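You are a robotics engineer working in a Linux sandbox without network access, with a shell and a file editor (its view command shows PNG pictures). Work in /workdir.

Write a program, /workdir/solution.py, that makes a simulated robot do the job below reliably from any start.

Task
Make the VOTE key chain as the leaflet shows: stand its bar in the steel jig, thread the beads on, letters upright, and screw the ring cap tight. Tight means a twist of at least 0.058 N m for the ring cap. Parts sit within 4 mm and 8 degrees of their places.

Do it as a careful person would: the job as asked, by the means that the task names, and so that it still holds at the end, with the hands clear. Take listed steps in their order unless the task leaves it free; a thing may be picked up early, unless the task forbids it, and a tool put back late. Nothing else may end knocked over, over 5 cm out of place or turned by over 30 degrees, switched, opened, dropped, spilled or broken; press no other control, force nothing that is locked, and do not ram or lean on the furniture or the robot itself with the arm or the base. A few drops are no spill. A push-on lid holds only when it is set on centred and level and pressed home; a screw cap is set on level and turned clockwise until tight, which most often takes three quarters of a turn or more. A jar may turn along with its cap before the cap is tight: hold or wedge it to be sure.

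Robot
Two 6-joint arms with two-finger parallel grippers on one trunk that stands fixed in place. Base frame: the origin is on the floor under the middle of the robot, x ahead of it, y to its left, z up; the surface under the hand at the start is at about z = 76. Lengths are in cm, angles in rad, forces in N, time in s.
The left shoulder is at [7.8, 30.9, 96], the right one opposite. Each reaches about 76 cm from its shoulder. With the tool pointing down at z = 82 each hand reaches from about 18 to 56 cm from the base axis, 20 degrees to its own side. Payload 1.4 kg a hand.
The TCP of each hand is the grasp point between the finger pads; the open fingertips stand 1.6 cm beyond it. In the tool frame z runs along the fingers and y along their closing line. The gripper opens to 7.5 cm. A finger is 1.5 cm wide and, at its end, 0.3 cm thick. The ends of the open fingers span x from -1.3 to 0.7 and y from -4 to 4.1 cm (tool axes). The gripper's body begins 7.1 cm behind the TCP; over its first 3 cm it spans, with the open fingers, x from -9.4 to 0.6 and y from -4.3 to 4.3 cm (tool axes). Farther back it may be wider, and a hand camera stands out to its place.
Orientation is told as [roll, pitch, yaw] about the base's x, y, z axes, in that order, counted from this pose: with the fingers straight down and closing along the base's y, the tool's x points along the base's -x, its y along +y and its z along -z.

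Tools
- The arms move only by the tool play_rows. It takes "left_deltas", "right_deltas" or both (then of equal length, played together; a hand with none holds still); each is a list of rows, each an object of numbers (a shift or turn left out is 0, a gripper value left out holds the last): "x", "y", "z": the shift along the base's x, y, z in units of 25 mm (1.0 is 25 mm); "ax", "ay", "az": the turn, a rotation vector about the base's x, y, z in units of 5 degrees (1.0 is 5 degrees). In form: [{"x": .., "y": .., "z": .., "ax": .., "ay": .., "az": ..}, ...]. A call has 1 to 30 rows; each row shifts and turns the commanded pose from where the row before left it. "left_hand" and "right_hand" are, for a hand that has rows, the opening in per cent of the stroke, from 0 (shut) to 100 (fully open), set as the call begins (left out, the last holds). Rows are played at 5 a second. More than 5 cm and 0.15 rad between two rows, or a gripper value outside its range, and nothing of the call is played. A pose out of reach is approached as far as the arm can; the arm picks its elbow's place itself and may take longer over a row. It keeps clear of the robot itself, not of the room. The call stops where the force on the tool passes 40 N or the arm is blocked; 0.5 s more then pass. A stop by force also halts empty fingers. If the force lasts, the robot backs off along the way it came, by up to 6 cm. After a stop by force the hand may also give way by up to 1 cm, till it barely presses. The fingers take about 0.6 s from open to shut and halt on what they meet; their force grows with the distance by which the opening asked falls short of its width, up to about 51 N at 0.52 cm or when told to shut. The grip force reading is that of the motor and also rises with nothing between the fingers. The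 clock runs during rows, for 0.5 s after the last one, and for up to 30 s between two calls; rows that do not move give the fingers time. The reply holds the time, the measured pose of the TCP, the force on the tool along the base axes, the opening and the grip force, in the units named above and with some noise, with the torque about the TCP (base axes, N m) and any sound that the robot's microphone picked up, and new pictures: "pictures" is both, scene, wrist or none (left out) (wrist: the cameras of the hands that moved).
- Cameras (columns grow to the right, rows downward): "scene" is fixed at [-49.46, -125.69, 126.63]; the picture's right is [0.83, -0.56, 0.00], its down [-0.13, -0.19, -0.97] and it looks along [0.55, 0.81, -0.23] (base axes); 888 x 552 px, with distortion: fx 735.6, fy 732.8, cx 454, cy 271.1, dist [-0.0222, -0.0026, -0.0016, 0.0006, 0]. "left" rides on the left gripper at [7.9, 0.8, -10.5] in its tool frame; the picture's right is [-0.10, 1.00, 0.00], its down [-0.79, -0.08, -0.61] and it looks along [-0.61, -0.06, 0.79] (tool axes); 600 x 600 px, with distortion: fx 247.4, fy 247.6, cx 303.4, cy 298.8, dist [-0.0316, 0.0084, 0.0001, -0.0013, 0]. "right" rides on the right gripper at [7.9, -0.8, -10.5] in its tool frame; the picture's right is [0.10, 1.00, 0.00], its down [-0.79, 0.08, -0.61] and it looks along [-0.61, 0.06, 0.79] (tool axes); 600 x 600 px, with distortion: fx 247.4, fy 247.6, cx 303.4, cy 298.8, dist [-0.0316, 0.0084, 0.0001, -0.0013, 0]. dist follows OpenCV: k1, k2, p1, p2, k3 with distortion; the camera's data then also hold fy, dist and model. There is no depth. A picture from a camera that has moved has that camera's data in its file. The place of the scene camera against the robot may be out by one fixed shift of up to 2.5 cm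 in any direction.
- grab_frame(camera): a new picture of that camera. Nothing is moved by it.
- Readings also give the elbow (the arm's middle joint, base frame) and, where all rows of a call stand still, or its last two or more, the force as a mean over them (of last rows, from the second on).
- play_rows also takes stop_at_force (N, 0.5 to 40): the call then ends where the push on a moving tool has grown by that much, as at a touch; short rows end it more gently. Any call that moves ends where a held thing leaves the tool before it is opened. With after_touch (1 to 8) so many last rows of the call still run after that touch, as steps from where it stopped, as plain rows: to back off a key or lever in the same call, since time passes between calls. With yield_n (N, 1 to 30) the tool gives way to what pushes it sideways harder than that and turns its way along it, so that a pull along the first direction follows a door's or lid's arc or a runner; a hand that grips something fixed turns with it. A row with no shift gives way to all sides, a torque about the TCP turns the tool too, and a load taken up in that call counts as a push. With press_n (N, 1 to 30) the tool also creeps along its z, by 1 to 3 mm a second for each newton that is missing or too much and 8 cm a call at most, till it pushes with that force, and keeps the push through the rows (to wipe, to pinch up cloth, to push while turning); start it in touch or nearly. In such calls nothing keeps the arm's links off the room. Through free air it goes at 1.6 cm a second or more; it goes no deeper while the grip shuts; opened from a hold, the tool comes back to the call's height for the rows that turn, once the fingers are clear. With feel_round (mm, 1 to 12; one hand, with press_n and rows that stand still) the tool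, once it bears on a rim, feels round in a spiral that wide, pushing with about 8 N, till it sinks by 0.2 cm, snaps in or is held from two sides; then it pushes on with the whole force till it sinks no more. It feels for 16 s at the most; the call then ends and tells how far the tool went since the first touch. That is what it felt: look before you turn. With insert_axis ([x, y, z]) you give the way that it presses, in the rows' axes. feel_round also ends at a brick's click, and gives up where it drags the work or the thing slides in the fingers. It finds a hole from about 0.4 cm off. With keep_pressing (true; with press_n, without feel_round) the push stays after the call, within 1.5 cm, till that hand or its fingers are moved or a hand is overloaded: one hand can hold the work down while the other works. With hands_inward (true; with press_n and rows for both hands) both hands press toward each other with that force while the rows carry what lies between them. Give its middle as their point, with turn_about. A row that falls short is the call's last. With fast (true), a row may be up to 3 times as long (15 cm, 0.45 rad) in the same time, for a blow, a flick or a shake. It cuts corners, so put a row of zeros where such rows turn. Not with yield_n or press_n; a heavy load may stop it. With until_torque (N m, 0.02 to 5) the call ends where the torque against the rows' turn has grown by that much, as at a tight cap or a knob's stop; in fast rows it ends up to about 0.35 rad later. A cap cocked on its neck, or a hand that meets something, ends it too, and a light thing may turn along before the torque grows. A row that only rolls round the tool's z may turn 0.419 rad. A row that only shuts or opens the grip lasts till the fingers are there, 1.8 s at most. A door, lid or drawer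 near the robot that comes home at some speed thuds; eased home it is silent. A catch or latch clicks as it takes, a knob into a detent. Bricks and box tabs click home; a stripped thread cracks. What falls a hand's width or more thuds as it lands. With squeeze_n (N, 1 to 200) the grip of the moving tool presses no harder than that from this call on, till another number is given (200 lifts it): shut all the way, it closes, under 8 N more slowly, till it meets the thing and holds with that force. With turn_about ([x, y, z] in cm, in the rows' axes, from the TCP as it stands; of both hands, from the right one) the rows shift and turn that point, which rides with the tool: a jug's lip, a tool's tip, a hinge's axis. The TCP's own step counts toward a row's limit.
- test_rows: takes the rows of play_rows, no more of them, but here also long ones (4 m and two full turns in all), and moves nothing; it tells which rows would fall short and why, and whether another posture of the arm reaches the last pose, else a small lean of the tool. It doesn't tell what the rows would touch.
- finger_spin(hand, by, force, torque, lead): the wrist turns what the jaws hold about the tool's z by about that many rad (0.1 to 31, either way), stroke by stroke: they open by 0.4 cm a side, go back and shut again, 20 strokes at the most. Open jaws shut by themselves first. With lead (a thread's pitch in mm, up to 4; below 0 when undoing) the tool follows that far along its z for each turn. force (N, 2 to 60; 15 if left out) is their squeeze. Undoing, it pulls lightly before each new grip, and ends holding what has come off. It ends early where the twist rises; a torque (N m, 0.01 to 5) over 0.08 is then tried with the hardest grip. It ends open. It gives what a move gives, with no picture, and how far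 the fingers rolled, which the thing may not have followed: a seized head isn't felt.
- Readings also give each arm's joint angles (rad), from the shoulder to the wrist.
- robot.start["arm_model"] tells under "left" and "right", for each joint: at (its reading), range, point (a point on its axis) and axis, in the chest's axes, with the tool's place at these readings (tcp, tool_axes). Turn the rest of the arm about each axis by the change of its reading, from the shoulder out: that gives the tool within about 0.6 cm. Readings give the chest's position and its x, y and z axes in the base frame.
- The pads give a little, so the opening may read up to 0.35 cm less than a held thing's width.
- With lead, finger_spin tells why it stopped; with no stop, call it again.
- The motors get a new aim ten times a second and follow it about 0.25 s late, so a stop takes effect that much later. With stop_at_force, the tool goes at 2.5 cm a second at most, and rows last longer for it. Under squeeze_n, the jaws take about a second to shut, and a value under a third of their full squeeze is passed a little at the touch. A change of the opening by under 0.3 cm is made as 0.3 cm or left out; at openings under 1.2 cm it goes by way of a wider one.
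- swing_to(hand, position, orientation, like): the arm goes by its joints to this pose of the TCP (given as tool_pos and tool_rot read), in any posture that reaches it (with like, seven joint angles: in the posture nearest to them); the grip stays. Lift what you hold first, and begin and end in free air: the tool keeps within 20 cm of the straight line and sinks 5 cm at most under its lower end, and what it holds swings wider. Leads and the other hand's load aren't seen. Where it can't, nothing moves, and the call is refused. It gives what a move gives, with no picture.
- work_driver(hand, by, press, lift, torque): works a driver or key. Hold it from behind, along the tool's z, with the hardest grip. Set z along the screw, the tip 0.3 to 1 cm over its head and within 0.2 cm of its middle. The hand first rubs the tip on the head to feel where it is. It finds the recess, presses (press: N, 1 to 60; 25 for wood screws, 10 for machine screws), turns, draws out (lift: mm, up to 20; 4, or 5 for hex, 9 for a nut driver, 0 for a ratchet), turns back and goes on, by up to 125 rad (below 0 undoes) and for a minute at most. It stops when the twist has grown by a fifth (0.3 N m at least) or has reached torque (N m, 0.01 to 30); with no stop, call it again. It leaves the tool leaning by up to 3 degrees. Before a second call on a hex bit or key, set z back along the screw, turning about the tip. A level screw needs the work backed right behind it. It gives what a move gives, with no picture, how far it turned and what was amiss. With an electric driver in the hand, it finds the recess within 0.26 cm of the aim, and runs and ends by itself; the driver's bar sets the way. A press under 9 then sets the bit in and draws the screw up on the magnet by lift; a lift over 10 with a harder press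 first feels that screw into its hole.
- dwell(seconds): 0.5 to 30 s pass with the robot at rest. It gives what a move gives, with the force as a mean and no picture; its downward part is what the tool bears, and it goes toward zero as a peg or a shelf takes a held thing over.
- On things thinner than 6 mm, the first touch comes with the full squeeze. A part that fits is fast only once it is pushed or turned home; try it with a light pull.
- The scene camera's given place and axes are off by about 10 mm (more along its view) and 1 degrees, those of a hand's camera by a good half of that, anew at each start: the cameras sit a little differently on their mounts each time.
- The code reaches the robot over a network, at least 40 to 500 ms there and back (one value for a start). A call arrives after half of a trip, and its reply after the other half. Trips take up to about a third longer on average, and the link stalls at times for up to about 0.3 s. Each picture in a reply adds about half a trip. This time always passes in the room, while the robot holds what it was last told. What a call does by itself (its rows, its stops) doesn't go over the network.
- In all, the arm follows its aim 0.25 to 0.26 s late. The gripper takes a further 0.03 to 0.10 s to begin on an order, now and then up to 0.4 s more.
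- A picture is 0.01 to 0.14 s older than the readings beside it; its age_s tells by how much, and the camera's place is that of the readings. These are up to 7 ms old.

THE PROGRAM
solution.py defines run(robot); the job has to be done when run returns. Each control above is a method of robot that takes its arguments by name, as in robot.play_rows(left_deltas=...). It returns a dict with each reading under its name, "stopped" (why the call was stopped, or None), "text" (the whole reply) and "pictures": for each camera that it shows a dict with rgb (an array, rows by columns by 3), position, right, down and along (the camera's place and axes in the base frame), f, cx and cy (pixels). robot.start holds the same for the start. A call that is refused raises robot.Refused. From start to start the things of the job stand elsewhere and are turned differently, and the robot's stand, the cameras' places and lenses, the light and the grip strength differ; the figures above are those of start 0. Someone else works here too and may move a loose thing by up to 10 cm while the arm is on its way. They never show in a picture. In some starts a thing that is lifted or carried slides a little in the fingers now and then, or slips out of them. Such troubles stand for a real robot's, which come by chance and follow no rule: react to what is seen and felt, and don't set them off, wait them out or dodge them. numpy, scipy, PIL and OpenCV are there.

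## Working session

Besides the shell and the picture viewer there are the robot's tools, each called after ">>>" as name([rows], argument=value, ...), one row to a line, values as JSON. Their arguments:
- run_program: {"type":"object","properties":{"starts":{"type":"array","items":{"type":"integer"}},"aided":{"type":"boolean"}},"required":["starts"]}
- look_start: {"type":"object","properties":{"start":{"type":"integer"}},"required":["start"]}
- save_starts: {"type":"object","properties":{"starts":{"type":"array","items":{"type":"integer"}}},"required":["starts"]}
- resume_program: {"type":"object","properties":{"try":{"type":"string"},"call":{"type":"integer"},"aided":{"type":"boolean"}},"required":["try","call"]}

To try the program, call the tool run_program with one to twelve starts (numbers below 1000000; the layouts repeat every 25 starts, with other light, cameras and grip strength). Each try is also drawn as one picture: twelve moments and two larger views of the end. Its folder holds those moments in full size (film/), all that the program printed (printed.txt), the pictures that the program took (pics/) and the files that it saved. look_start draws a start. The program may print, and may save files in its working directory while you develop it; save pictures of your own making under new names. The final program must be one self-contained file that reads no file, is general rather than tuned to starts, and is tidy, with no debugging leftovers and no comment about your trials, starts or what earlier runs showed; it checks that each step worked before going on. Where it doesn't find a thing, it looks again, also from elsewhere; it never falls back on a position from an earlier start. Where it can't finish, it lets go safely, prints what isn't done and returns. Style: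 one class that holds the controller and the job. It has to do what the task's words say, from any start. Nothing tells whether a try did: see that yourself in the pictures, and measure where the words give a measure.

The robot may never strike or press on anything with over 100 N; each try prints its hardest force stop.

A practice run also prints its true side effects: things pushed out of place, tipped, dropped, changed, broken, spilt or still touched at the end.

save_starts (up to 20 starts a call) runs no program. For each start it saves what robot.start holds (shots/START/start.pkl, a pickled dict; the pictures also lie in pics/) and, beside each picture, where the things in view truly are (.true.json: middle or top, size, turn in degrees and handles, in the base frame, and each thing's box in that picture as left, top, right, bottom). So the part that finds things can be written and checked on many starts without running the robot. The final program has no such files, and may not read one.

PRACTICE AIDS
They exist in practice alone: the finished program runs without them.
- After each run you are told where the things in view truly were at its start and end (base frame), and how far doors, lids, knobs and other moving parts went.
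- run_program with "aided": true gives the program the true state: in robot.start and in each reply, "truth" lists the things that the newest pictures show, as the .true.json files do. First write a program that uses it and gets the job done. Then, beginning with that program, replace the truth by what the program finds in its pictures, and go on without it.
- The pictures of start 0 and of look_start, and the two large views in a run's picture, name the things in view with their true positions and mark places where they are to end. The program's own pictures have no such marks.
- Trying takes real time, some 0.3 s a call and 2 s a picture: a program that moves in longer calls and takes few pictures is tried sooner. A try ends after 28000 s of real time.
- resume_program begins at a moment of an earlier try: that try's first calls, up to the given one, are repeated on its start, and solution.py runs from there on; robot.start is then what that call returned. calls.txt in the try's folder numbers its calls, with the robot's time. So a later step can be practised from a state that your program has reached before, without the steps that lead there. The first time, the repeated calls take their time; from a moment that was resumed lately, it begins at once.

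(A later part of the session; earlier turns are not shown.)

```bash
cd /workdir/dev; cat p4.py p5.py
```

```text
# ---------------------------------------------------------------- the controller and the job

class KeyChainJob:
    def __init__(self, robot):
        self.robot = robot
        self.reply = robot.start
        self.mount = {hand: inv(reading_pose(robot.start, hand)) @ camera_pose(robot.start["pictures"][hand])
                      for hand in HANDS}
        self.lens = {hand: lens_of(robot.start["pictures"][hand]) for hand in HANDS}
        self.size = robot.start["pictures"]["right"]["rgb"].shape[:2]
        self.errors = {hand: np.zeros(len(ARM_ERROR)) for hand in HANDS}
        self.level = np.eye(4)
        self.command = {hand: reading_pose(robot.start, hand) for hand in HANDS}
        self.lead = {hand: np.zeros(3) for hand in HANDS}
        self.calibrated = False
        self.high, self.views, self.pairs = [], [], []
        self.board = self.edge = self.leaflet = self.bare = None
        self.parts = {}
        self.load = dict.fromkeys(HANDS)
        self.mounted = []

    # ------------------------------------------------------------ where the hands are

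    def eye(self, hand):
        return nudged(self.mount[hand], self.errors[hand][6:])

    def joints(self, hand):
        return joints_for(reading_pose(self.reply, hand), hand)

    def tool_at(self, hand, q):
        """The true pose of the fingers where the joints read q."""
        return self.level @ arm_chain(q + joint_error(q, hand, self.errors[hand]), hand)[1]

    def tool(self, hand):
        return self.tool_at(hand, self.joints(hand))

    def joints_to_read(self, hand, T):
        """What the joints read with the fingers truly at T, or None out of reach."""
        q = joints_for(inv(self.level) @ T, hand)
        return None if q is None else q - joint_error(q, hand, self.errors[hand])

    def slack(self, hand, T):
        """How far the nearest joint is from its end with the fingers at T; negative out of reach."""
        q = self.joints_to_read(hand, T)
        return -1.0 if q is None else min((q - JOINT_LOW).min(), (JOINT_HIGH - q).min())

    def width(self, hand):
        return self.reply[hand + "_width"]

    # ------------------------------------------------------------ moving

    def play(self, paths, widths=None, **options):
        """Commands a list of poses, as they are read, for each hand; tells why it stopped, if it did."""
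        count = max(map(len, paths.values()))
        rows = {}
        for hand, path in paths.items():
            poses = [self.command[hand]] + path + path[-1:] * (count - len(path))
            steps = [between(a, b) / np.repeat([rad(5), 2.5], 3) for a, b in zip(poses, poses[1:])]
            rows[hand] = [dict(zip(("ax", "ay", "az", "x", "y", "z"), map(float, step))) for step in steps]
            self.command[hand] = path[-1]
        for hand, width in (widths or {}).items():
            options[hand + "_hand"] = float(np.clip(100 * width / STROKE, 0, 100))
        for first in range(0, count, 30):
            deltas = {hand + "_deltas": rows[hand][first:first + 30] for hand in rows}
            self.reply = self.robot.play_rows(**deltas, **options)
            if self.reply["stopped"]:
                break
        for hand in paths:
            reading = reading_pose(self.reply, hand)
            if self.reply["stopped"] or norm(between(reading, self.command[hand])[3:]) > 2.0:
                self.command[hand], self.lead[hand] = reading, np.zeros(3)
        return self.reply["stopped"]

    def move(self, paths, widths=None, **options):
        """Plays paths along which nothing should be met."""
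        if why := self.play(paths, widths, **options):
            raise RuntimeError("a move was cut short: %s" % why)

    def joint_path(self, hand, stops, step=3.5):
        """Poses, as they are read, along straight lines in the joints from here through these true poses."""
        path, q = [], joints_for(self.command[hand], hand)
        q = self.joints(hand) if q is None else q
        for T in stops:
            goal = self.joints_to_read(hand, T)
            fine = [arm_chain(a, hand)[1] for a in np.linspace(q, goal, 7)]
            longest = max(max(norm(d[3:]) / step, norm(d[:3]) / 0.135) for d in map(between, fine, fine[1:]))
            path += [arm_chain(a, hand)[1] for a in np.linspace(q, goal, int(6 * longest) + 2)[1:]]
            q = goal
        self.lead[hand] = np.zeros(3)
        return path + path[-1:]

    def line_path(self, hand, stops, step):
        """Poses, as they are read, that take the fingers straight through these true poses."""
        path = [self.command[hand]]
        for T in stops:
            if self.slack(hand, T) < -0.01:
                raise RuntimeError("the way leads out of the arm's reach")
            start = path[-1]
            way = between(start, shifted(arm_chain(self.joints_to_read(hand, T), hand)[1], self.lead[hand]))
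            count = int(max(norm(way[3:]) / step, norm(way[:3]) / 0.1)) + 1
            path += [nudged(start, way * k / count) for k in range(1, count + 1)]
        return path[1:]

    def slide(self, hand, *stops, step=0.5, **options):
        self.move({hand: self.line_path(hand, stops, step)}, **options)

    def lower(self, hand, T, rise=0.5, step=0.4):
        """After a move down, brings the fingers down onto T with the lead that the joints' friction then needs."""
        self.lead[hand] = self.command[hand][:3, 3] - reading_pose(self.reply, hand)[:3, 3]
        self.slide(hand, shifted(T, rise * UP), T, step=step)

    def obstacles(self, without=()):
        """Boxes that cover the bench and what stands on it."""
        boxes = [box(self.edge, (39.7, 0.0, -2.5), (80.0, 300.0, 5.0)), box(self.board, -BOARD[2] / 2 * UP, BOARD),
                 box(self.board, BLOCK_AT + BLOCK[2] / 2 * UP, BLOCK),
                 box(self.leaflet, (4.6, 0.0, 15.5), (10.0, LEAFLET[0] + 1.5, 32.0)),
                 box(self.edge, (apply(inv(self.edge), self.leaflet[:3, 3])[0] + 20.0, 0.0, 15.0), (20.0, 300.0, 30.0))]
        boxes += [box(self.board, peg + 0.2 * UP, (0.35, 0.35, 0.5)) for peg in PEGS]
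        for name, T in self.parts.items():
            if name not in without and not self.is_held(name):
                boxes += [box(T, *solid) for solid in SOLIDS[kind_of(name)]]
        return boxes

    def is_held(self, name):
        return any(load is not None and load.name == name for load in self.load.values())

    def room(self, hand, T, width, boxes, other=None):
        """The least gap that the hand at T leaves to these boxes and to the balls of the other hand."""
        centres, radii = hand_balls(hand, T, width)
        gap = clearance(centres, radii, boxes)
        if other is not None:
            gaps = distance.cdist(centres[::5], other[0][::5]) - radii[::5, None] - other[1][::5]
            ends = distance.cdist(centres[-22:], other[0][-22:]) - radii[-22:, None] - other[1][-22:]
            gap = min(gap, gaps.min() - 2.0, ends.min() - 2.0)
        return gap

    def other_balls(self, hand):
        return hand_balls(OTHER[hand], self.tool(OTHER[hand]), self.width(OTHER[hand]))

    def route(self, hand, goal, width):
        """Poses through which the hand gets to goal with room around it and its load, or None."""
        boxes, other, load, start = self.obstacles(), self.other_balls(hand), self.load[hand], self.tool(hand)

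        def gap_at(T):
            gap = self.room(hand, T, width, boxes, other)
            if load is not None:
                gap = min(gap, clearance(apply(T @ load.T, corners_of(load.name)), 0.0, boxes))
            return gap

        def leg_is_free(a, b):
            qa, qb = self.joints_to_read(hand, a), self.joints_to_read(hand, b)
            for q in np.linspace(qa, qb, int(np.abs((qb - qa) * [55, 55, 45, 25, 20, 12]).sum() / 1.5) + 2)[1:-1]:
                T = self.tool_at(hand, q)
                wanted = min([1.5] + [gap - 0.2 + 0.15 * norm(T[:3, 3] - end[:3, 3]) for end, gap in ends])
                if gap_at(T) < wanted:
                    return False
            return True

        def detours(T):
            lifts = [[0, 0, 4], [-3, 0, 8], [-6, 0, max(96 - T[2, 3], 2)], [-12, 0, 6], [-14, 0, max(98 - T[2, 3], 2)]]
            found = [shifted(T, by) for by in lifts + [-6 * T[:3, 2]]]
            return [[]] + [[via] for via in found if self.slack(hand, via) > 0.02]

        ends = [(start, gap_at(start)), (goal, gap_at(goal))]
        hub = [pose(aim(-0.3 * SIDE[hand], 0.4), [30.0, 20.0 * SIDE[hand], 98.0])]
        ways = [[start] + a + b + c + [goal] for a in detours(start) for b in ([], hub) for c in detours(goal)]
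        known = {}
        for way in sorted(ways, key=lambda w: norm(np.diff([T[:3, 3] for T in w], axis=0), axis=1).sum()):
            for a, b in zip(way, way[1:]):
                if (id(a), id(b)) not in known:
                    known[id(a), id(b)] = leg_is_free(a, b)
                if not known[id(a), id(b)]:
                    break
            else:
                return way[1:]
        return None

    def try_travel(self, hand, goal, width=None):
        """Takes a hand to goal through free air, sending the other hand aside if need be; False with no free way."""
        span = max(self.width(hand), width or 0.0)
        if self.room(hand, goal, span, [], self.other_balls(hand)) < 1.0 or (way := self.route(hand, goal, span)) is None:
            self.park(OTHER[hand])
            way = self.route(hand, goal, span)
        if way is not None:
            self.move({hand: self.joint_path(hand, way)}, None if width is None else {hand: width})
        return way is not None

    def travel(self, hand, goal, width=None):
        if self.slack(hand, goal) < 0 or not self.try_travel(hand, goal, width):
            raise RuntimeError("no free way for the %s hand" % hand)

    def park(self, hand):
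        goal = pose(aim(0.0, 0.35), [30.0, 42.0 * SIDE[hand], 97.0])
        if norm(self.tool(hand)[:3, 3] - goal[:3, 3]) > 2:
            way = self.route(hand, goal, self.width(hand))
            if way is not None:
                self.move({hand: self.joint_path(hand, way)})

    # ------------------------------------------------------------ looking

    def snap(self, hand):
        """A picture from a hand's camera, placed by the arm's readings."""
        picture = self.robot.grab_frame(camera=hand)["pictures"][hand]
        q = joints_for(camera_pose(picture) @ inv(self.mount[hand]), hand)
        view = Record(hand=hand, rgb=picture["rgb"], lens=self.lens[hand], q=q, mount=self.mount[hand],
                      T=self.tool_at(hand, q) @ self.eye(hand))
        view.clear = hand_mask(view.lens, self.eye(hand), self.width(hand), self.size)
        view.clear &= hand_mask(view.lens, inv(self.tool(OTHER[hand])) @ view.T, self.width(OTHER[hand]), self.size)
        return view

    def viewpoint(self, hand, target, eyes, reach=13.0, slope=rad(60), apart=0.7, other=None):
        """A pose from which the hand's camera sees target from about reach and slope, and from apart from eyes."""
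        eye, width, here = self.eye(hand), self.width(hand), self.tool(hand)
        mask = cv2.erode(hand_mask(self.lens[hand], eye, width, self.size), np.ones((51, 51), np.uint8))
        boxes, options = self.obstacles() + [box(self.edge, (40.0, 0.0, 2.5), (80.0, 300.0, 5.0))], []
        for yaw, pitch, below in itertools.product(heading(target - shoulder(hand)) + rad(np.arange(-90, 91, 15)),
                                                   rad([-10, 5, 20, 35, 48, 60]), rad([0, 12, 24, 36])):
            R = aim(yaw, pitch)
            sight = eye[:3, :3] @ [0.0, -np.sin(below), np.cos(below)]
            if sample(mask, project(Record(lens=self.lens[hand], T=eye), eye[:3, 3] + sight)) < 1:
                continue
            sight = R @ sight
            novelty = min([angle_between(sight, target - other_eye) for other_eye in eyes] + [apart])
            for far in (1.0, 1.25, 1.6, 2.1):
                T = pose(R, target - reach * far * sight - R @ eye[:3, 3])
                way = 0.1 * norm(T[:3, :3] - here[:3, :3]) + norm(T[:3, 3] - here[:3, 3]) / 100
                options.append((far + 0.8 * abs(np.arcsin(-sight[2]) - slope) - 2 * novelty + way, T))
        for cost, T in sorted(options, key=lambda option: option[0]):
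            if self.slack(hand, T) > 0.06 and self.room(hand, T, width, boxes, other) > 1.5:
                return cost, T
        return np.inf, None

    def inspect(self, target, count, hands=HANDS, **how):
        """New views of a place from different sides."""
        views = []
        for _ in range(count):
            eyes = [view.T[:3, 3] for view in views]
            options = [(*self.viewpoint(hand, target, eyes, **how), hand) for hand in hands if self.load[hand] is None]
            for _, T, hand in sorted(options, key=lambda option: option[0]):
                if T is not None and self.try_travel(hand, T):
                    views.append(self.snap(hand))
                    break
        return views

    # ------------------------------------------------------------ getting to know the bench

    def take_in(self, views, spreads):
        """Adds views to those of the bench and finds the board; with spreads, it first learns the arms' errors."""
        for view in views:
            view.features = find_features(view)
            self.pairs += [(len(self.views), k, *shared) for k, known in enumerate(self.views)
                           if (shared := match_features(view, known))]
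            self.views.append(view)
        if spreads:
            self.shift_views(inv(self.level))
            adjust(self.views, self.pairs, self.errors, spreads)
        board = find_board(self.high)
        if board is None:
            raise RuntimeError("the board is not to be seen")
        board = fit(board_model, views_of(self.views, board[:3, 3], 16, 4.0), board, blurs=(0.15, 0.1))[0]
        self.board = pose(rz(heading(board[:3, 0])), [*board[:2, 3], TABLE + BOARD[2]])
        if spreads:
            self.level = self.board @ inv(board)
            self.shift_views(self.level)

    def shift_views(self, T):
        for view in self.views:
            view.T = T @ view.T

    def tiles(self, centre=None, radius=np.inf):
        """The middles of square tiles that cover the bench round the board, or their part round centre."""
        board, front = (apply(inv(self.edge), T[:3, 3]) for T in (self.board, self.leaflet))
        xs, ys = np.arange(TILE / 2, front[0] + 9, TILE), board[1] + np.arange(-36, 27, TILE)
        tiles = apply(self.edge, list(itertools.product(xs, ys, [0.8])))
        leaflet = self.obstacles()[3:4]
        return [tile for tile in tiles if clearance(tile[None], 0.0, leaflet) > -1.5
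                and (centre is None or np.hypot(*(tile - centre)[:2]) < radius)]

    def scan(self):
        """Pictures of the bench from high up, with both wrists turned many ways."""
        views = []
        for right, left in SCAN:
            goals = {hand: pose(aim(rad(yaw), rad(pitch)), [x, y, z])
                     for hand, (x, y, z, yaw, pitch) in zip(HANDS, (right, left))}
            if self.leaflet is None:
                self.move({hand: self.joint_path(hand, [goals[hand]]) for hand in HANDS}, dict.fromkeys(HANDS, STROKE))
                views += [self.snap(hand) for hand in HANDS]
            else:
                views += [self.snap(hand) for hand in HANDS if self.try_travel(hand, goals[hand])]
        return views

    def map_bench(self):
        """Finds the table's edge, the leaflet, the jig and the bar, which the hands have to keep clear of."""
        self.edge, self.bare = find_table(self.high)
        leaflet = find_leaflet(self.high, triangulate(self.views, self.pairs), self.board)
        if leaflet is None:
            raise RuntimeError("the leaflet is not to be seen")
        self.leaflet, known = leaflet, self.parts.get("jig")
        near = known is not None and len(self.views) > len(self.high)
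        jig, score = find_jig(self.views, self.tiles(known[:3, 3], TILE) if near else self.tiles(), not self.mounted)
        if score < 0.3:
            raise RuntimeError("the jig is not to be seen")
        if known is not None and jig[:3, 0] @ known[:3, 0] < 0:
            jig = jig @ pose(rz(np.pi))
        self.parts = {name: jig @ inv(known) @ T if name in self.mounted else T
                      for name, T in self.parts.items() if name in self.mounted or self.is_held(name)}
        self.parts["jig"] = jig
        self.identify(["bar"], self.views, [apply(self.board, BLOCK_AT + 1.5 * UP)], 0.3)

    def close_views(self):
        """Pictures of the board and the jig from nearby."""
        jig, views = self.parts["jig"][:3, 3], []
        along = sorted((apply(self.board, (x, y, 0.0)) for x, y in ((-9, -4), (-5, 3), (0, -4), (5, 3), (11, -2))),
                       key=lambda place: place[1])
        for place in along[::-1]:
            views += self.inspect(place, 2, ("left",), reach=15.0, slope=rad(50))
        self.park("left")
        for place in along[2::-1] + [jig]:
            views += self.inspect(place, 2, ("right",), reach=15.0, slope=rad(50))
        return views + self.inspect(jig + 9 * UP, 3, ("right",), reach=15.0, slope=rad(20), apart=1.0)

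    def survey(self):
        """Looks the whole bench over; the first time, the same pictures calibrate the arms."""
        self.high, self.views, self.pairs = self.scan(), [], []
        self.take_in(self.high, () if self.calibrated else (20, 12, 8, 5, 3, 2, 1.5, 1, 0.7, 0.5, 0.5, 0.5))
        self.map_bench()
        self.take_in(self.close_views(), () if self.calibrated else (6, 4, 3, 2, 1.5, 1, 0.7, 0.5, 0.5))
        self.calibrated = True
        self.map_bench()
        names = ["bar"] + BEADS + ["cap"]
        if not self.look_for(names, [self.high, self.views], self.views):
            board, views = apply(inv(self.edge), self.board[:3, 3]), []
            for side in (22, 14, 6, -2, -10, -20, -30):
                views += self.inspect(apply(self.edge, board + (0.0, side, 0.0)), 3, reach=19.0)
            self.look_for(names, [views], views)

    # ------------------------------------------------------------ finding the parts

    def identify(self, names, views, places, least):
        """Enters those of the named parts that the views show at these places; gives the places left in doubt."""
        doubtful = []
        for place in places:
            missing = [name for name in names if name not in self.parts]
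            seen = views_of(views, place, 6)
            taken = self.obstacles()[3:5] + self.obstacles()[5 + len(PEGS):]
            if not missing or len(seen) < 2 or clearance(place[None], 0.0, taken) < 0.35:
                continue
            kinds = kinds_for(colour_at(seen, place))
            wanted = {name.split()[-1]: name for name in missing[::-1]}
            if not any(kind in wanted for kind in kinds):
                continue
            best = (-1.0, None, None)
            for kind in kinds:
                if best[0] < 0.5 and (kind in wanted or kind in LETTERS):
                    T, score = search(kind, seen, place)
                    best = max(best, (score - 0.06 * (kind == "round"), kind, T), key=lambda found: found[0])
            score, kind, T = best
            if kind in wanted and score >= least:
                self.parts[wanted[kind]] = squared_up(kind, T)
            elif score >= 0.27:
                doubtful.append((-score, tuple(place)))
        return [np.array(place) for _, place in sorted(doubtful)]

    def look_for(self, names, sweeps, views):
        """Searches the bench for the named parts, with a closer look at places in doubt; True if all were found."""
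        doubtful, tried, tiles = [], np.zeros((1, 3)), self.tiles()
        for batch in sweeps:
            if any(name not in self.parts for name in names):
                places = [T[:3, 3] for T in sweep(lump_model, batch, tiles, [np.eye(3)], (0.0, BOARD[2]), 0.2, 1.0)[:20]]
                places = [place for place in places if norm(tried - place, axis=1).min() > 0.5]
                tried = np.vstack([tried] + places)
                doubtful += self.identify(names, views, places, 0.42)
        for place in doubtful[:5]:
            if any(name not in self.parts for name in names):
                self.identify(names, self.inspect(place, 3), [place], 0.36)
        return all(name in self.parts for name in names)

    def confirm(self, name, views):
        """Corrects a resting part's pose by these views, which have to show it about there."""
        known, kind = self.parts[name], kind_of(name)
        model = functools.partial(bar_model, BLOCK[2]) if kind == "bar" else model_of(name)
        turns = {"round": (0.1, 0.1, 0.0), "cube": (0.06, 0.06, 0.06), "cap": (0.05, 0.05, 0.08), "bar": (0.02, 0.02, 0.06)}
        T, score = fit(model, views, known, turns[kind] + (0.13, 0.13, 0.13), known[:3, :3], trust=0.03)
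        if score < 0.33 or norm(T[:3, 3] - known[:3, 3]) > 0.6:
            raise RuntimeError("the %s is no longer where it was" % name)
        self.parts[name] = squared_up(name, T)
```

```bash
cd /workdir/dev; cat p6.py p7.py wrap.py offplan.py ed.py ov.py build.sh
```

```text
    # ------------------------------------------------------------ planning

    def effort(self, hand, T, opening, boxes, rises=(HOVER,)):
        """How awkward it is for a hand to work at T and at these heights over it; None where it can't."""
        slack = self.slack(hand, T)
        if slack < 0.05 or (slack := min([slack] + [self.slack(hand, shifted(T, rise * UP)) for rise in rises])) < 0.05:
            return None
        centres, radii = hand_balls(hand, T, opening)
        if clearance(centres, radii, boxes[:2]) < 0.02 or (gap := clearance(centres, radii, boxes[2:])) < 0.1:
            return None
        low = clearance(centres + 0.5 * UP, radii, boxes[:2])
        pitch = np.arctan2(-T[2, 0], -T[2, 2])
        return 0.08 / slack + 0.25 / gap + 0.3 / max(low, 0.1) + 1.5 * (pitch - 0.4) ** 2 + 4 * T[2, 1] ** 2

    def holds_at(self, name, T, hands, boxes, plain=False, known=None, **how):
        """For each hand and kind of hold, the cost and the grasp that take or leave the part at T best."""
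        found, known = {}, {} if known is None else known
        for option in grasps_for(kind_of(name)):
            up = T[2, :3] @ option.T[:3, :3]
            if up[2] > -0.15 or abs(up[1]) > 0.6 or (plain and option.cost):
                continue
            tool = T @ option.T
            for hand in hands:
                if (hand, option.key) in found and found[hand, option.key][0] < option.cost + 2.0:
                    continue
                mark = (hand, option.opening, (tool[:3].round(2) + 0.0).tobytes())
                if mark not in known:
                    known[mark] = self.effort(hand, tool, option.opening, boxes, **how)
                if known[mark] is not None and known[mark] + option.cost < found.get((hand, option.key), (np.inf,))[0]:
                    found[hand, option.key] = (known[mark] + option.cost, option)
        return found

    def spots(self, name):
        """Free places to put a part down: handy for the right hand, for the left, for both, and near the part."""
        reach = norm(corners_of(name), axis=1).max() if kind_of(name) in ("bar", "cap") else 0.0
        places = [np.r_[x, y, TABLE] for x, y, room in self.bare if room >= 2.5 + 0.4 * reach]
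        places += [apply(self.board, (x, 0.0, 0.0)) for x in (-6.0, -3.0, 0.2, 3.4, 6.6, 9.8) if reach < 6]
        boxes = self.obstacles([name])
        boxes = boxes[2:5] + boxes[5 + len(PEGS):]
        gaps = np.array([min(clearance(place[None] + UP, 0.0, boxes), 7.0) for place in places])
        places, gaps = np.array(places)[gaps > 2.6 + 0.4 * reach], gaps[gaps > 2.6 + 0.4 * reach]
        far = {hand: np.abs(norm(places[:, :2] - shoulder(hand)[:2], axis=1) - 35) for hand in HANDS}
        near = norm(places - self.parts[name][:3, 3], axis=1)
        costs = (far["right"] + 0.1 * near, far["left"] + 0.3 * near, np.maximum(*far.values()), far["right"] + near)
        return [places[k] for k in {int(np.argmin(cost - 1.5 * gaps)) for cost in costs}]

    def plan(self, name, goals, rises=(HOVER,), keys=None):
        """The next move that brings a part to one of the goals in the right hand: a hand, a grasp and where to."""
        boxes, move = self.obstacles([name]), 3.0
        onward = {}
        for T in goals:
            for key, (cost, option) in self.holds_at(name, T, ["right"], boxes, True, rises=rises).items():
                if (keys is None or key[1][0] in keys) and cost < onward.get(key, (np.inf,))[0]:
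                    onward[key] = (cost, T, option, True)
        first = self.holds_at(name, self.parts[name], HANDS, boxes)

        def best(holds):
            return min([(cost + onward[key][0], key) for key, (cost, _) in holds.items() if key in onward],
                       default=(np.inf, None))

        if best(first)[0] > 7.5:
            known = {}
            rests = [shifted(T, spot) for spot in self.spots(name) for T in rests_for(kind_of(name))]
            rests = [(T, self.holds_at(name, T, HANDS, boxes, True, known)) for T in rests]
            for T, holds in rests * 3:
                rest_cost = best(holds)[0] + move
                for key, (cost, option) in holds.items():
                    if cost + rest_cost < onward.get(key, (np.inf,))[0]:
                        onward[key] = (cost + rest_cost, T, option, False)
        key = best(first)[1]
        if key is None:
            raise RuntimeError("no way to take the %s" % name)
        _, T, there, final = onward[key]
        here = first[key][1]
        return Record(hand=key[0], grasp=here, to=pose(T[:3, :3] @ there.T[:3, :3] @ here.T[:3, :3].T, T[:3, 3]), final=final)

    # ------------------------------------------------------------ taking and leaving parts

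    def grip(self, hand, width, squeeze=None):
        options = {} if squeeze is None else {"squeeze_n": squeeze}
        self.move({hand: [self.command[hand]]}, {hand: width}, **options)

    def held_pose(self, hand):
        return self.tool(hand) @ self.load[hand].T

    def carrying(self, hand, T):
        """The tool's pose that has the held part at T."""
        return T @ inv(self.load[hand].T)

    def see_load(self, hand, views):
        """Corrects the held part's pose in the hand by these views; False if they don't show it there."""
        load, tool = self.load[hand], self.tool(hand)
        axes = np.c_[np.cross(tool[:3, 1], UP), tool[:3, 1], UP]
        turn = {"bar": (0.008, 0.015, 0.01), "round": (0.02, 0.04, 0.0)}.get(kind_of(load.name), (0.015, 0.04, 0.015))
        T, score = fit(model_of(load.name), views, tool @ load.T, turn + (0.08, 0.06, 0.08), axes, (0.1, 0.05),
                       load.grasp.point, 0.03)
        if abs(self.width(hand) - load.grasp.width + 0.1) > 0.4 or score < 0.2:
            return False
        load.T = inv(tool) @ T
        self.parts[load.name] = T
        return True

    def pick(self, name, hand, option):
        """Takes a part up."""
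        hover = HOVER + 3.5 * (name == "bar")
        self.travel(hand, shifted(self.parts[name] @ option.T, hover * UP), option.opening)
        self.confirm(name, [self.snap(hand)])
        self.slide(hand, *(shifted(self.parts[name] @ option.T, rise * UP) for rise in (hover - 0.5, 2.0)), step=0.7)
        self.confirm(name, [self.snap(hand)])
        goal = self.parts[name] @ option.T
        self.lower(hand, goal, 1.6)
        if norm(between(self.tool(hand), goal)[3:]) > 0.12:
            self.lower(hand, goal)
        self.grip(hand, 0.0, SQUEEZE)
        T = inv(self.tool(hand)) @ self.parts[name]
        self.load[hand] = Record(name=name, grasp=option, T=shifted(T, [0.0, -apply(T, option.point)[1], 0.0]))
        self.slide(hand, shifted(goal, 3.0 * UP))
        if not self.see_load(hand, [self.snap(hand)]):
            raise RuntimeError("the %s didn't come along as it should" % name)

    def let_go(self, hand, away):
        """Opens the fingers and draws them off by away."""
        load = self.load[hand]
        self.parts[load.name], self.load[hand] = self.held_pose(hand), None
        self.grip(hand, load.grasp.width + 0.8)
        self.slide(hand, shifted(self.tool(hand), away), step=0.7)

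    def put_down(self, hand, T):
        name = self.load[hand].name
        self.travel(hand, shifted(self.carrying(hand, T), 3.0 * UP))
        self.slide(hand, shifted(self.carrying(hand, T), 1.5 * UP))
        self.see_load(hand, [self.snap(hand)])
        self.lower(hand, self.carrying(hand, T), 1.2, 0.3)
        self.let_go(hand, HOVER * UP)
        self.parts[name] = T

    def fetch(self, name, goals, **how):
        """Gets a part into the right hand, held so that it can go to one of the goals, and tells which."""
        for _ in range(6):
            if name not in self.parts:
                raise RuntimeError("the %s is not to be found" % name)
            step = self.plan(name, goals, **how)
            self.pick(name, step.hand, step.grasp)
            if step.final:
                return step.to
            self.put_down(step.hand, step.to)
        raise RuntimeError("the %s could not be turned the right way" % name)

    # ------------------------------------------------------------ working at the jig

    def post_observer(self, target, working):
        """Stands the left hand where it sees target from the side, clear of the right hand at these poses."""
        balls = [hand_balls("right", T, 3.0) for T in working]
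        other = tuple(np.concatenate(part) for part in zip(*balls))
        eye = (working[0] @ self.eye("right"))[:3, 3]
        T = self.viewpoint("left", target, [eye], reach=15.0, slope=rad(25), apart=1.4, other=other)[1]
        return T is not None and self.try_travel("left", T)

    def anchored(self, hand, model, T, point):
        """A new view, shifted so that it shows this point of a thing at T just where it is thought to be."""
        view, place = self.snap(hand), apply(T, point)
        sight = unit(place - view.T[:3, 3])
        across = unit(np.cross(UP, sight))
        axes = np.c_[across, np.cross(sight, across), sight]
        sway, blurs = (0.1, (0.1, 0.05)) if hand == "right" else (0.25, (0.2, 0.1, 0.05))
        found, score = fit(model, [view], T, (0.0, 0.0, 0.01, sway, 0.07, 0.0), axes, blurs, point, 0.04)
        view.T = shifted(view.T, place - apply(found, point))
        return view if score > 0.25 else None

    def line_up(self, goal, model, T, point, hands, within):
        """Brings the held part down to goal, as seen against a thing at T."""
        self.slide("right", *(self.carrying("right", shifted(goal, rise * UP)) for rise in (0.8, 0.0)), step=0.4)
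        for _ in range(3):
            views = [view for hand in hands if (view := self.anchored(hand, model, T, point))]
            if not views or not self.see_load("right", views):
                raise RuntimeError("the %s is not to be seen at the jig" % self.load["right"].name)
            off = between(self.held_pose("right"), goal)
            if norm(off[3:5]) < within and abs(off[5]) < 0.2 and norm(off[:3]) < rad(3):
                break
            self.lower("right", self.carrying("right", goal), 0.7)

    def backward(self, hand, length=4.0):
        return -length * unit(self.tool(hand)[:3, 2] - self.tool(hand)[:3, 0] * 2) * [1, 1, 0]

    def stand_bar(self):
        jig = self.parts["jig"]
        goals = [jig @ pose(rz(k * np.pi / 2), -SOCKET_DEPTH * UP) for k in range(4)]
        goal = self.fetch("bar", goals)
        over = shifted(goal, (SOCKET_DEPTH + 2.0) * UP)
        self.travel("right", self.carrying("right", over))
        watched = self.post_observer(jig[:3, 3] + UP, [self.carrying("right", T) for T in (goal, over)])
        hands = HANDS if watched else HANDS[:1]
        self.line_up(shifted(goal, (SOCKET_DEPTH + 0.5) * UP), jig_model, jig, np.zeros(3), hands, 0.07)
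        self.lower("right", self.carrying("right", goal), SOCKET_DEPTH + 0.4, 0.2)
        [self.snap(hand) for hand in hands]
        self.let_go("right", self.backward("right"))
        [self.snap(hand) for hand in hands]
        self.parts["bar"] = goal
        self.mounted.append("bar")

    def thread(self, name):
        bar, half = self.parts["bar"], CUBE if name in LETTERS else BALL_HALF
        top = FOOT[2] + sum(2 * (CUBE if bead in LETTERS else BALL_HALF) for bead in self.mounted[1:])
        tip = BAR_LENGTH * UP
        sides = CUBE_SIDES[:1] if name in ("V", "T", "E") else CUBE_SIDES[:2]
        turns = YAWS[::6] if name in LETTERS else YAWS
        goals = [bar @ pose(rz(yaw) @ side, tip + (half + 0.5) * UP) for side in sides for yaw in turns]
        goal = self.fetch(name, goals, rises=(1.5, -5.0))
        self.travel("right", self.carrying("right", shifted(goal, 1.5 * UP)))
        lean = -self.tool("right")[2, 2]
        depth = min(6.4 / max(lean, 0.5), BAR_LENGTH - top - half - 0.25) + half + 0.5
        end = shifted(goal, -depth * bar[:3, 2])
        watched = self.post_observer(apply(bar, tip), [self.carrying("right", T) for T in (goal, end)])
        hands = HANDS if watched else HANDS[:1]
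        model = functools.partial(bar_model, FOOT[2], covered=max(top, BAR_LENGTH - 5.0))
        self.line_up(goal, model, bar, tip, hands, 0.1)
        self.lower("right", self.carrying("right", shifted(goal, -2.0 * bar[:3, 2])), 1.9, 0.2)
        [self.snap(hand) for hand in hands]
        self.slide("right", self.carrying("right", end), step=0.4)
        self.let_go("right", self.backward("right"))
        [self.snap(hand) for hand in hands]
        self.parts[name] = pose(end[:3, :3], apply(bar, (top + half) * UP))
        self.mounted.append(name)
import os; os.environ['OMP_NUM_THREADS']='1'; os.environ['OPENBLAS_NUM_THREADS']='1'
import sys,time,pickle,traceback,glob; sys.path.insert(0,'/workdir/dev')
import main as M
from main import *
cv2.setNumThreads(1)
np.set_printoptions(suppress=True,precision=2,linewidth=200)
K6=np.array([57.3]*3+[1]*3)
NAMES={'V':'blue v bead','O':'silver o bead','T':'red t bead','E':'gold e bead','round':'round bead','cap':'ring cap','jig':'beading jig','bar':'key chain bar'}
S=Record(calls=0,depth=0,t=0,truth=[],all={},ov=0,draw=False,f=None,snaps=0,job=None)
def log(*a):
    if S.f is None: S.f=open('log.txt','a')
    print('%4d %6.1f c%5.1f'%(S.calls,S.t,time.process_time()),'  '*S.depth,*a,file=S.f,flush=True)
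def draw(v,model,T,half,n=200,c=None,T0=None):
    c=T[:3,3] if c is None else c
    d=unit(c-v.T[:3,3]); r=unit(np.cross(d,UP)); dn=np.cross(d,r); g=np.linspace(-half,half,n)
    im=cv2.remap(v.rgb,project(v,c+g[None,:,None]*r+g[:,None,None]*dn).astype(np.float32),None,cv2.INTER_CUBIC)
    for TT,col in ((T0,(255,0,255)),(T,(0,255,0))):
      if model and TT is not None:
        rows=model(apply(inv(TT),v.T[:3,3])); L=(apply(TT,rows[:,:3])-v.T[:3,3])@np.array([r,dn,d]).T
        uv=(L[:,:2]/L[:,2:]*norm(c-v.T[:3,3])+half)/(2*half)*(n-1)
        for p in uv[::2 if col[0] else 1]:
            if abs(p).max()<3000: cv2.circle(im,tuple(np.int32(p*16)),10,col,-1,cv2.LINE_AA,4)
    return im
def mname(m): return getattr(m,'__name__',None) or m.func.__name__+str(m.args)
_fit=M.fit
def fit_logged(model,views,T,*a,**k):
    R,s=_fit(model,views,T,*a,**k)
    if S.draw and sys._getframe(1).f_code.co_name not in('<listcomp>','<genexpr>','search','best_fit','find_jig'):
        p=model(apply(inv(R),views[0].T[:3,3]))[:,:3]; mid=(p.min(0)+p.max(0))/2; half=norm(p-mid,axis=1).max()+0.7
        S.ov+=1; ims=[draw(v,model,R,half,220,apply(R,mid),T) for v in views[:3]]
        im=np.ascontiguousarray(np.hstack(ims)); cv2.putText(im,'%d %.2f'%(S.ov,s),(3,14),0,0.5,(255,120,0),1,cv2.LINE_AA)
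        cv2.imwrite('ov%03d.jpg'%S.ov,im[:,:,::-1],[cv2.IMWRITE_JPEG_QUALITY,92])
        log('fit ov%d'%S.ov,mname(model),''.join(v.hand[0] for v in views),'s=%.2f'%s,'turn',between(T,R)[:3]*57.3,'shift',apply(R,mid)-apply(T,mid))
    return R,s
M.fit=fit_logged
class Proxy:
    def __init__(s,robot): s.r=robot; s.start=robot.start; s.Refused=robot.Refused; s.note(robot.start)
    def note(s,r):
        S.t=r.get('time_s',S.t)
        if r.get('truth'):
            S.truth=[t for t in r['truth'] if 'centre' in t]
            for t in S.truth: S.all[t['name'],tuple(np.round(np.array(t['centre'][:2])/2))]=t
    def __getattr__(s,n):
        f=getattr(s.r,n)
        def g(**k):
            r=f(**k); S.calls+=1; s.note(r)
            if n!='grab_frame':
                h='left' if 'left_deltas' in k and 'right_deltas' not in k else k.get('hand','right')
                if S.draw or r.get('stopped'): log('>',n[:4],h[0],len(k.get(h+'_deltas',[])),{a:(round(b,2) if isinstance(b,float) else b) for a,b in k.items() if 'deltas' not in a} or '','p',np.array(r[h+'_tool_pos']),'F',np.array(r[h+'_wrist_force']),'M',np.array(r[h+'_ft_torque']),'w',r[h+'_width'],r[h+'_finger_force'],r.get('stopped') or '',[l for l in r['text'].split('\n') if 'sound' in l or 'hear' in l] or '')
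            elif S.draw: log('>snap',k['camera'])
            return r
        return g
def tr(name):
    return [t for t in S.truth if t['name']==NAMES[name.split()[-1]]]
def trs(*names): return ' | '.join('%s %s y%s t%s'%(n,np.array(t['centre']),t.get('yaw'),t.get('tilt')) for n in names for t in tr(n))
def brief(x):
    if isinstance(x,np.ndarray):
        if x.shape==(4,4): return '[%s z%s]'%(x[:3,3],x[:3,2])
        return str(x) if x.size<7 else 'arr'
    if isinstance(x,(list,tuple)): return '(%s)'%','.join(map(brief,x)) if len(x)<4 else 'list%d'%len(x)
    if isinstance(x,Record): return '{%s}'%' '.join('%s=%s'%(k,brief(v)) for k,v in vars(x).items() if k in('hand','key','grasp','to','final','opening','name','cost'))
    if isinstance(x,float): return '%.2f'%x
    return mname(x) if callable(x) else str(x)
QUIET={'eye','joints','tool_at','tool','joints_to_read','slack','width','play','joint_path','line_path','obstacles','is_held','room','other_balls','effort','holds_at','held_pose','carrying','snap','slide','tiles','travel','route','viewpoint','anchored','settle','grip','spots','try_travel','move','shift_views','backward','lower','inspect'}
def wrapm(n,f):
    def g(self,*a,**k):
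        log(n,*map(brief,a)); S.depth+=1
        try: r=f(self,*a,**k)
        finally: S.depth-=1
        if r is not None and r is not True: log(' =',n,brief(r))
        if n in('see_load','confirm') and S.truth:
            nm=self.load[a[0]].name if n=='see_load' else a[0]
            log('   truth',belief(self,nm,self.parts[nm]),'|',belief(self,'bar',self.parts['bar']) if self.mounted else '')
        if n in('thread','stand_bar','screw_cap') and S.truth: log('   TRUTH',' | '.join(belief(self,m,self.parts[m]) for m in ['jig']+self.mounted))
        return r
    return g
for n,f in list(vars(KeyChainJob).items()):
    if callable(f) and not n.startswith('_') and n not in QUIET: setattr(KeyChainJob,n,wrapm(n,f))
def gauge(j):
    tb=[t for k,t in S.all.items() if k[0]=='bead board']
    if not tb: return None
    tb=tb[0]; dy=wrap(heading(j.board[:3,0])-rad(tb['yaw']),np.pi)
    return pose(rz(dy),j.board[:3,3]*[1,1,0])@pose(p=-np.array(tb['centre'])*[1,1,0])
def mid(n,T): return apply(T,{'bar':(0,0,6.4),'cap':(0,0,2.15),'jig':(0,0,-1.1)}.get(n,(0,0,0)))
def belief(j,n,T):
    if getattr(j,'G',None) is None or not tr(n): return ''
    t=min(tr(n),key=lambda t:norm(mid(n,T)-apply(j.G,t['centre'])))
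    return '%s%s y%s t%s err%s dyaw%.0f tilt%.0f'%(n,np.array(t['centre']),t.get('yaw'),t.get('tilt'),np.round((mid(n,T)-apply(j.G,t['centre']))*10,1),np.degrees(wrap(heading(T[:3,0])-heading(j.G[:3,0])-rad(t.get('yaw') or 0),np.pi/2)),np.degrees(np.arccos(min(1,T[2,2]))))
_snap=KeyChainJob.snap
def snap(self,hand):
    v=_snap(self,hand)
    if S.draw:
        d=dict(vars(v)); d['rgb']=cv2.imencode('.png',v.rgb,[cv2.IMWRITE_PNG_COMPRESSION,1])[1]; d['clear']=cv2.imencode('.png',v.clear)[1]
        pickle.dump(dict(view=d,truth=S.truth,G=getattr(self,'G',None),parts=self.parts,load=self.load,tools={h:self.tool(h) for h in HANDS},widths={h:self.width(h) for h in HANDS},mounted=self.mounted),open('v%04d.pkl'%S.calls,'wb'))
    return v
KeyChainJob.snap=snap
def save(j,tag):
    d={k:v for k,v in vars(j).items() if k not in('robot','views','pairs','high')}
    d['reply']={k:v for k,v in d['reply'].items() if k!='pictures'}
    pickle.dump((d,S.calls,S.ov),open('ck_%s.pkl'%tag,'wb')); log('CHECKPOINT',tag,'call',S.calls)
def restore(robot,path):
    j=KeyChainJob.__new__(KeyChainJob); d,S.calls,ov=pickle.load(open(path,'rb')); vars(j).update(d); j.views=[]; j.pairs=[]; j.high=[]
    j.robot=Proxy(robot); S.job=j
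    if 'right_tool_pos' in robot.start: j.reply=robot.start
    return j
def fresh(robot):
    S.job=KeyChainJob(Proxy(robot)); return S.job
def compare(j):
    tb=[t for k,t in S.all.items() if k[0]=='bead board']
    if not tb: return
    tb=tb[0]; dy=wrap(heading(j.board[:3,0])-rad(tb['yaw']),np.pi)
    G=pose(rz(dy),j.board[:3,3]*[1,1,0])@pose(p=-np.array(tb['centre'])*[1,1,0]); out=[]
    for n,T in j.parts.items():
        c=apply(T,{'bar':(0,0,6.4),'cap':(0,0,2.15),'jig':(0,0,-1.1)}.get(n,(0,0,0)))
        e=min((c-apply(G,t['centre']) for k,t in S.all.items() if k[0]==NAMES[n.split()[-1]]),key=norm,default=np.full(3,9.))
        out.append('%s %s'%(n,np.round(e*10).astype(int)))
    j.G=G; log('ERR mm',' '.join(out)); return ' '.join(out)
def guarded(f):
    def run(robot):
        try: f(robot)
        except Exception: log(traceback.format_exc()); print(traceback.format_exc()[-400:])
        print('calls',S.calls,'t %.0f cpu %.0f'%(S.t,time.process_time()))
    return run
from wrap import *
import wrap
wrap.log=lambda *a:None
def load(path):
    j=KeyChainJob.__new__(KeyChainJob); d,_,_=pickle.load(open(path,'rb')); vars(j).update(d); return j
def pit(T): return 'yaw%.0f pitch%.0f roll%.0f'%(np.degrees(heading(np.cross(T[:3,1],UP))),np.degrees(np.arctan2(-T[2,0],-T[2,2])),np.degrees(np.arcsin(T[2,1])))
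def chain(j,name,goals,**how):
    out=[]
    for k in range(5):
        t=time.time()
        try: s=j.plan(name,goals,**how)
        except RuntimeError as e: out.append('FAIL'); break
        out.append('%s %s c%.1f %s -> %s %s (%.1fs)'%(s.hand[0],s.grasp.key,s.grasp.cost,pit(j.parts[name]@s.grasp.T),s.to[:2,3].round(0),pit(s.to@s.grasp.T),time.time()-t))
        j.parts[name]=s.to
        if s.final: break
    return out
if __name__=='__main__':
    from collections import Counter
    print(Counter((g.key[0],g.key[1]*7.5-180) for g in grasps_for('cap') if g.key[0]=='barrel' and not g.cost))
    for s in (0,1,2,7):
        j=load('/workdir/runs/011_start%d/ck_bar.pkl'%s)
        goals=[j.parts['bar']@pose(rz(y),13.2*UP) for y in YAWS[:12]]
        print(s,j.parts['cap'][:3,3],j.parts['cap'][:3,2]); print('\n'.join(chain(j,'cap',goals,rises=(1.5,-1.0),keys=('flat',))))
def sub(f,a,b,cnt=1):
    f='/workdir/dev/'+f; s=open(f).read(); assert a in s,(f,a); open(f,'w').write(s.replace(a,b,cnt))
def cut(f,a,b,new):
    f='/workdir/dev/'+f; s=open(f).read(); i=s.index(a); k=s.index(b,i) if b else len(s); open(f,'w').write(s[:i]+new+s[k:])
import sys,glob,cv2,numpy as np
# ov.py RUN a b [RUN a b ...] -> tmp/a.jpg
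ims=[]; A=sys.argv[1:]
for k in range(0,len(A),3):
    for i in range(int(A[k+1]),int(A[k+2])+1):
        f='/workdir/runs/%s/ov%03d.jpg'%(A[k],i); im=cv2.imread(f) if glob.glob(f) else None
        if im is not None: ims+=[im[:,x:x+220] for x in range(0,im.shape[1],220)]
cols=min(6,len(ims))
while len(ims)%cols: ims.append(np.zeros_like(ims[0]))
cv2.imwrite('/workdir/tmp/a.jpg',np.vstack([np.hstack(ims[i:i+cols]) for i in range(0,len(ims),cols)]),[cv2.IMWRITE_JPEG_QUALITY,90])
cd /workdir/dev; cat p1.py p2.py p2b.py p3.py p4.py $(ls p5.py p6.py p7.py 2>/dev/null) > main.py; python3 -c "import main"
```

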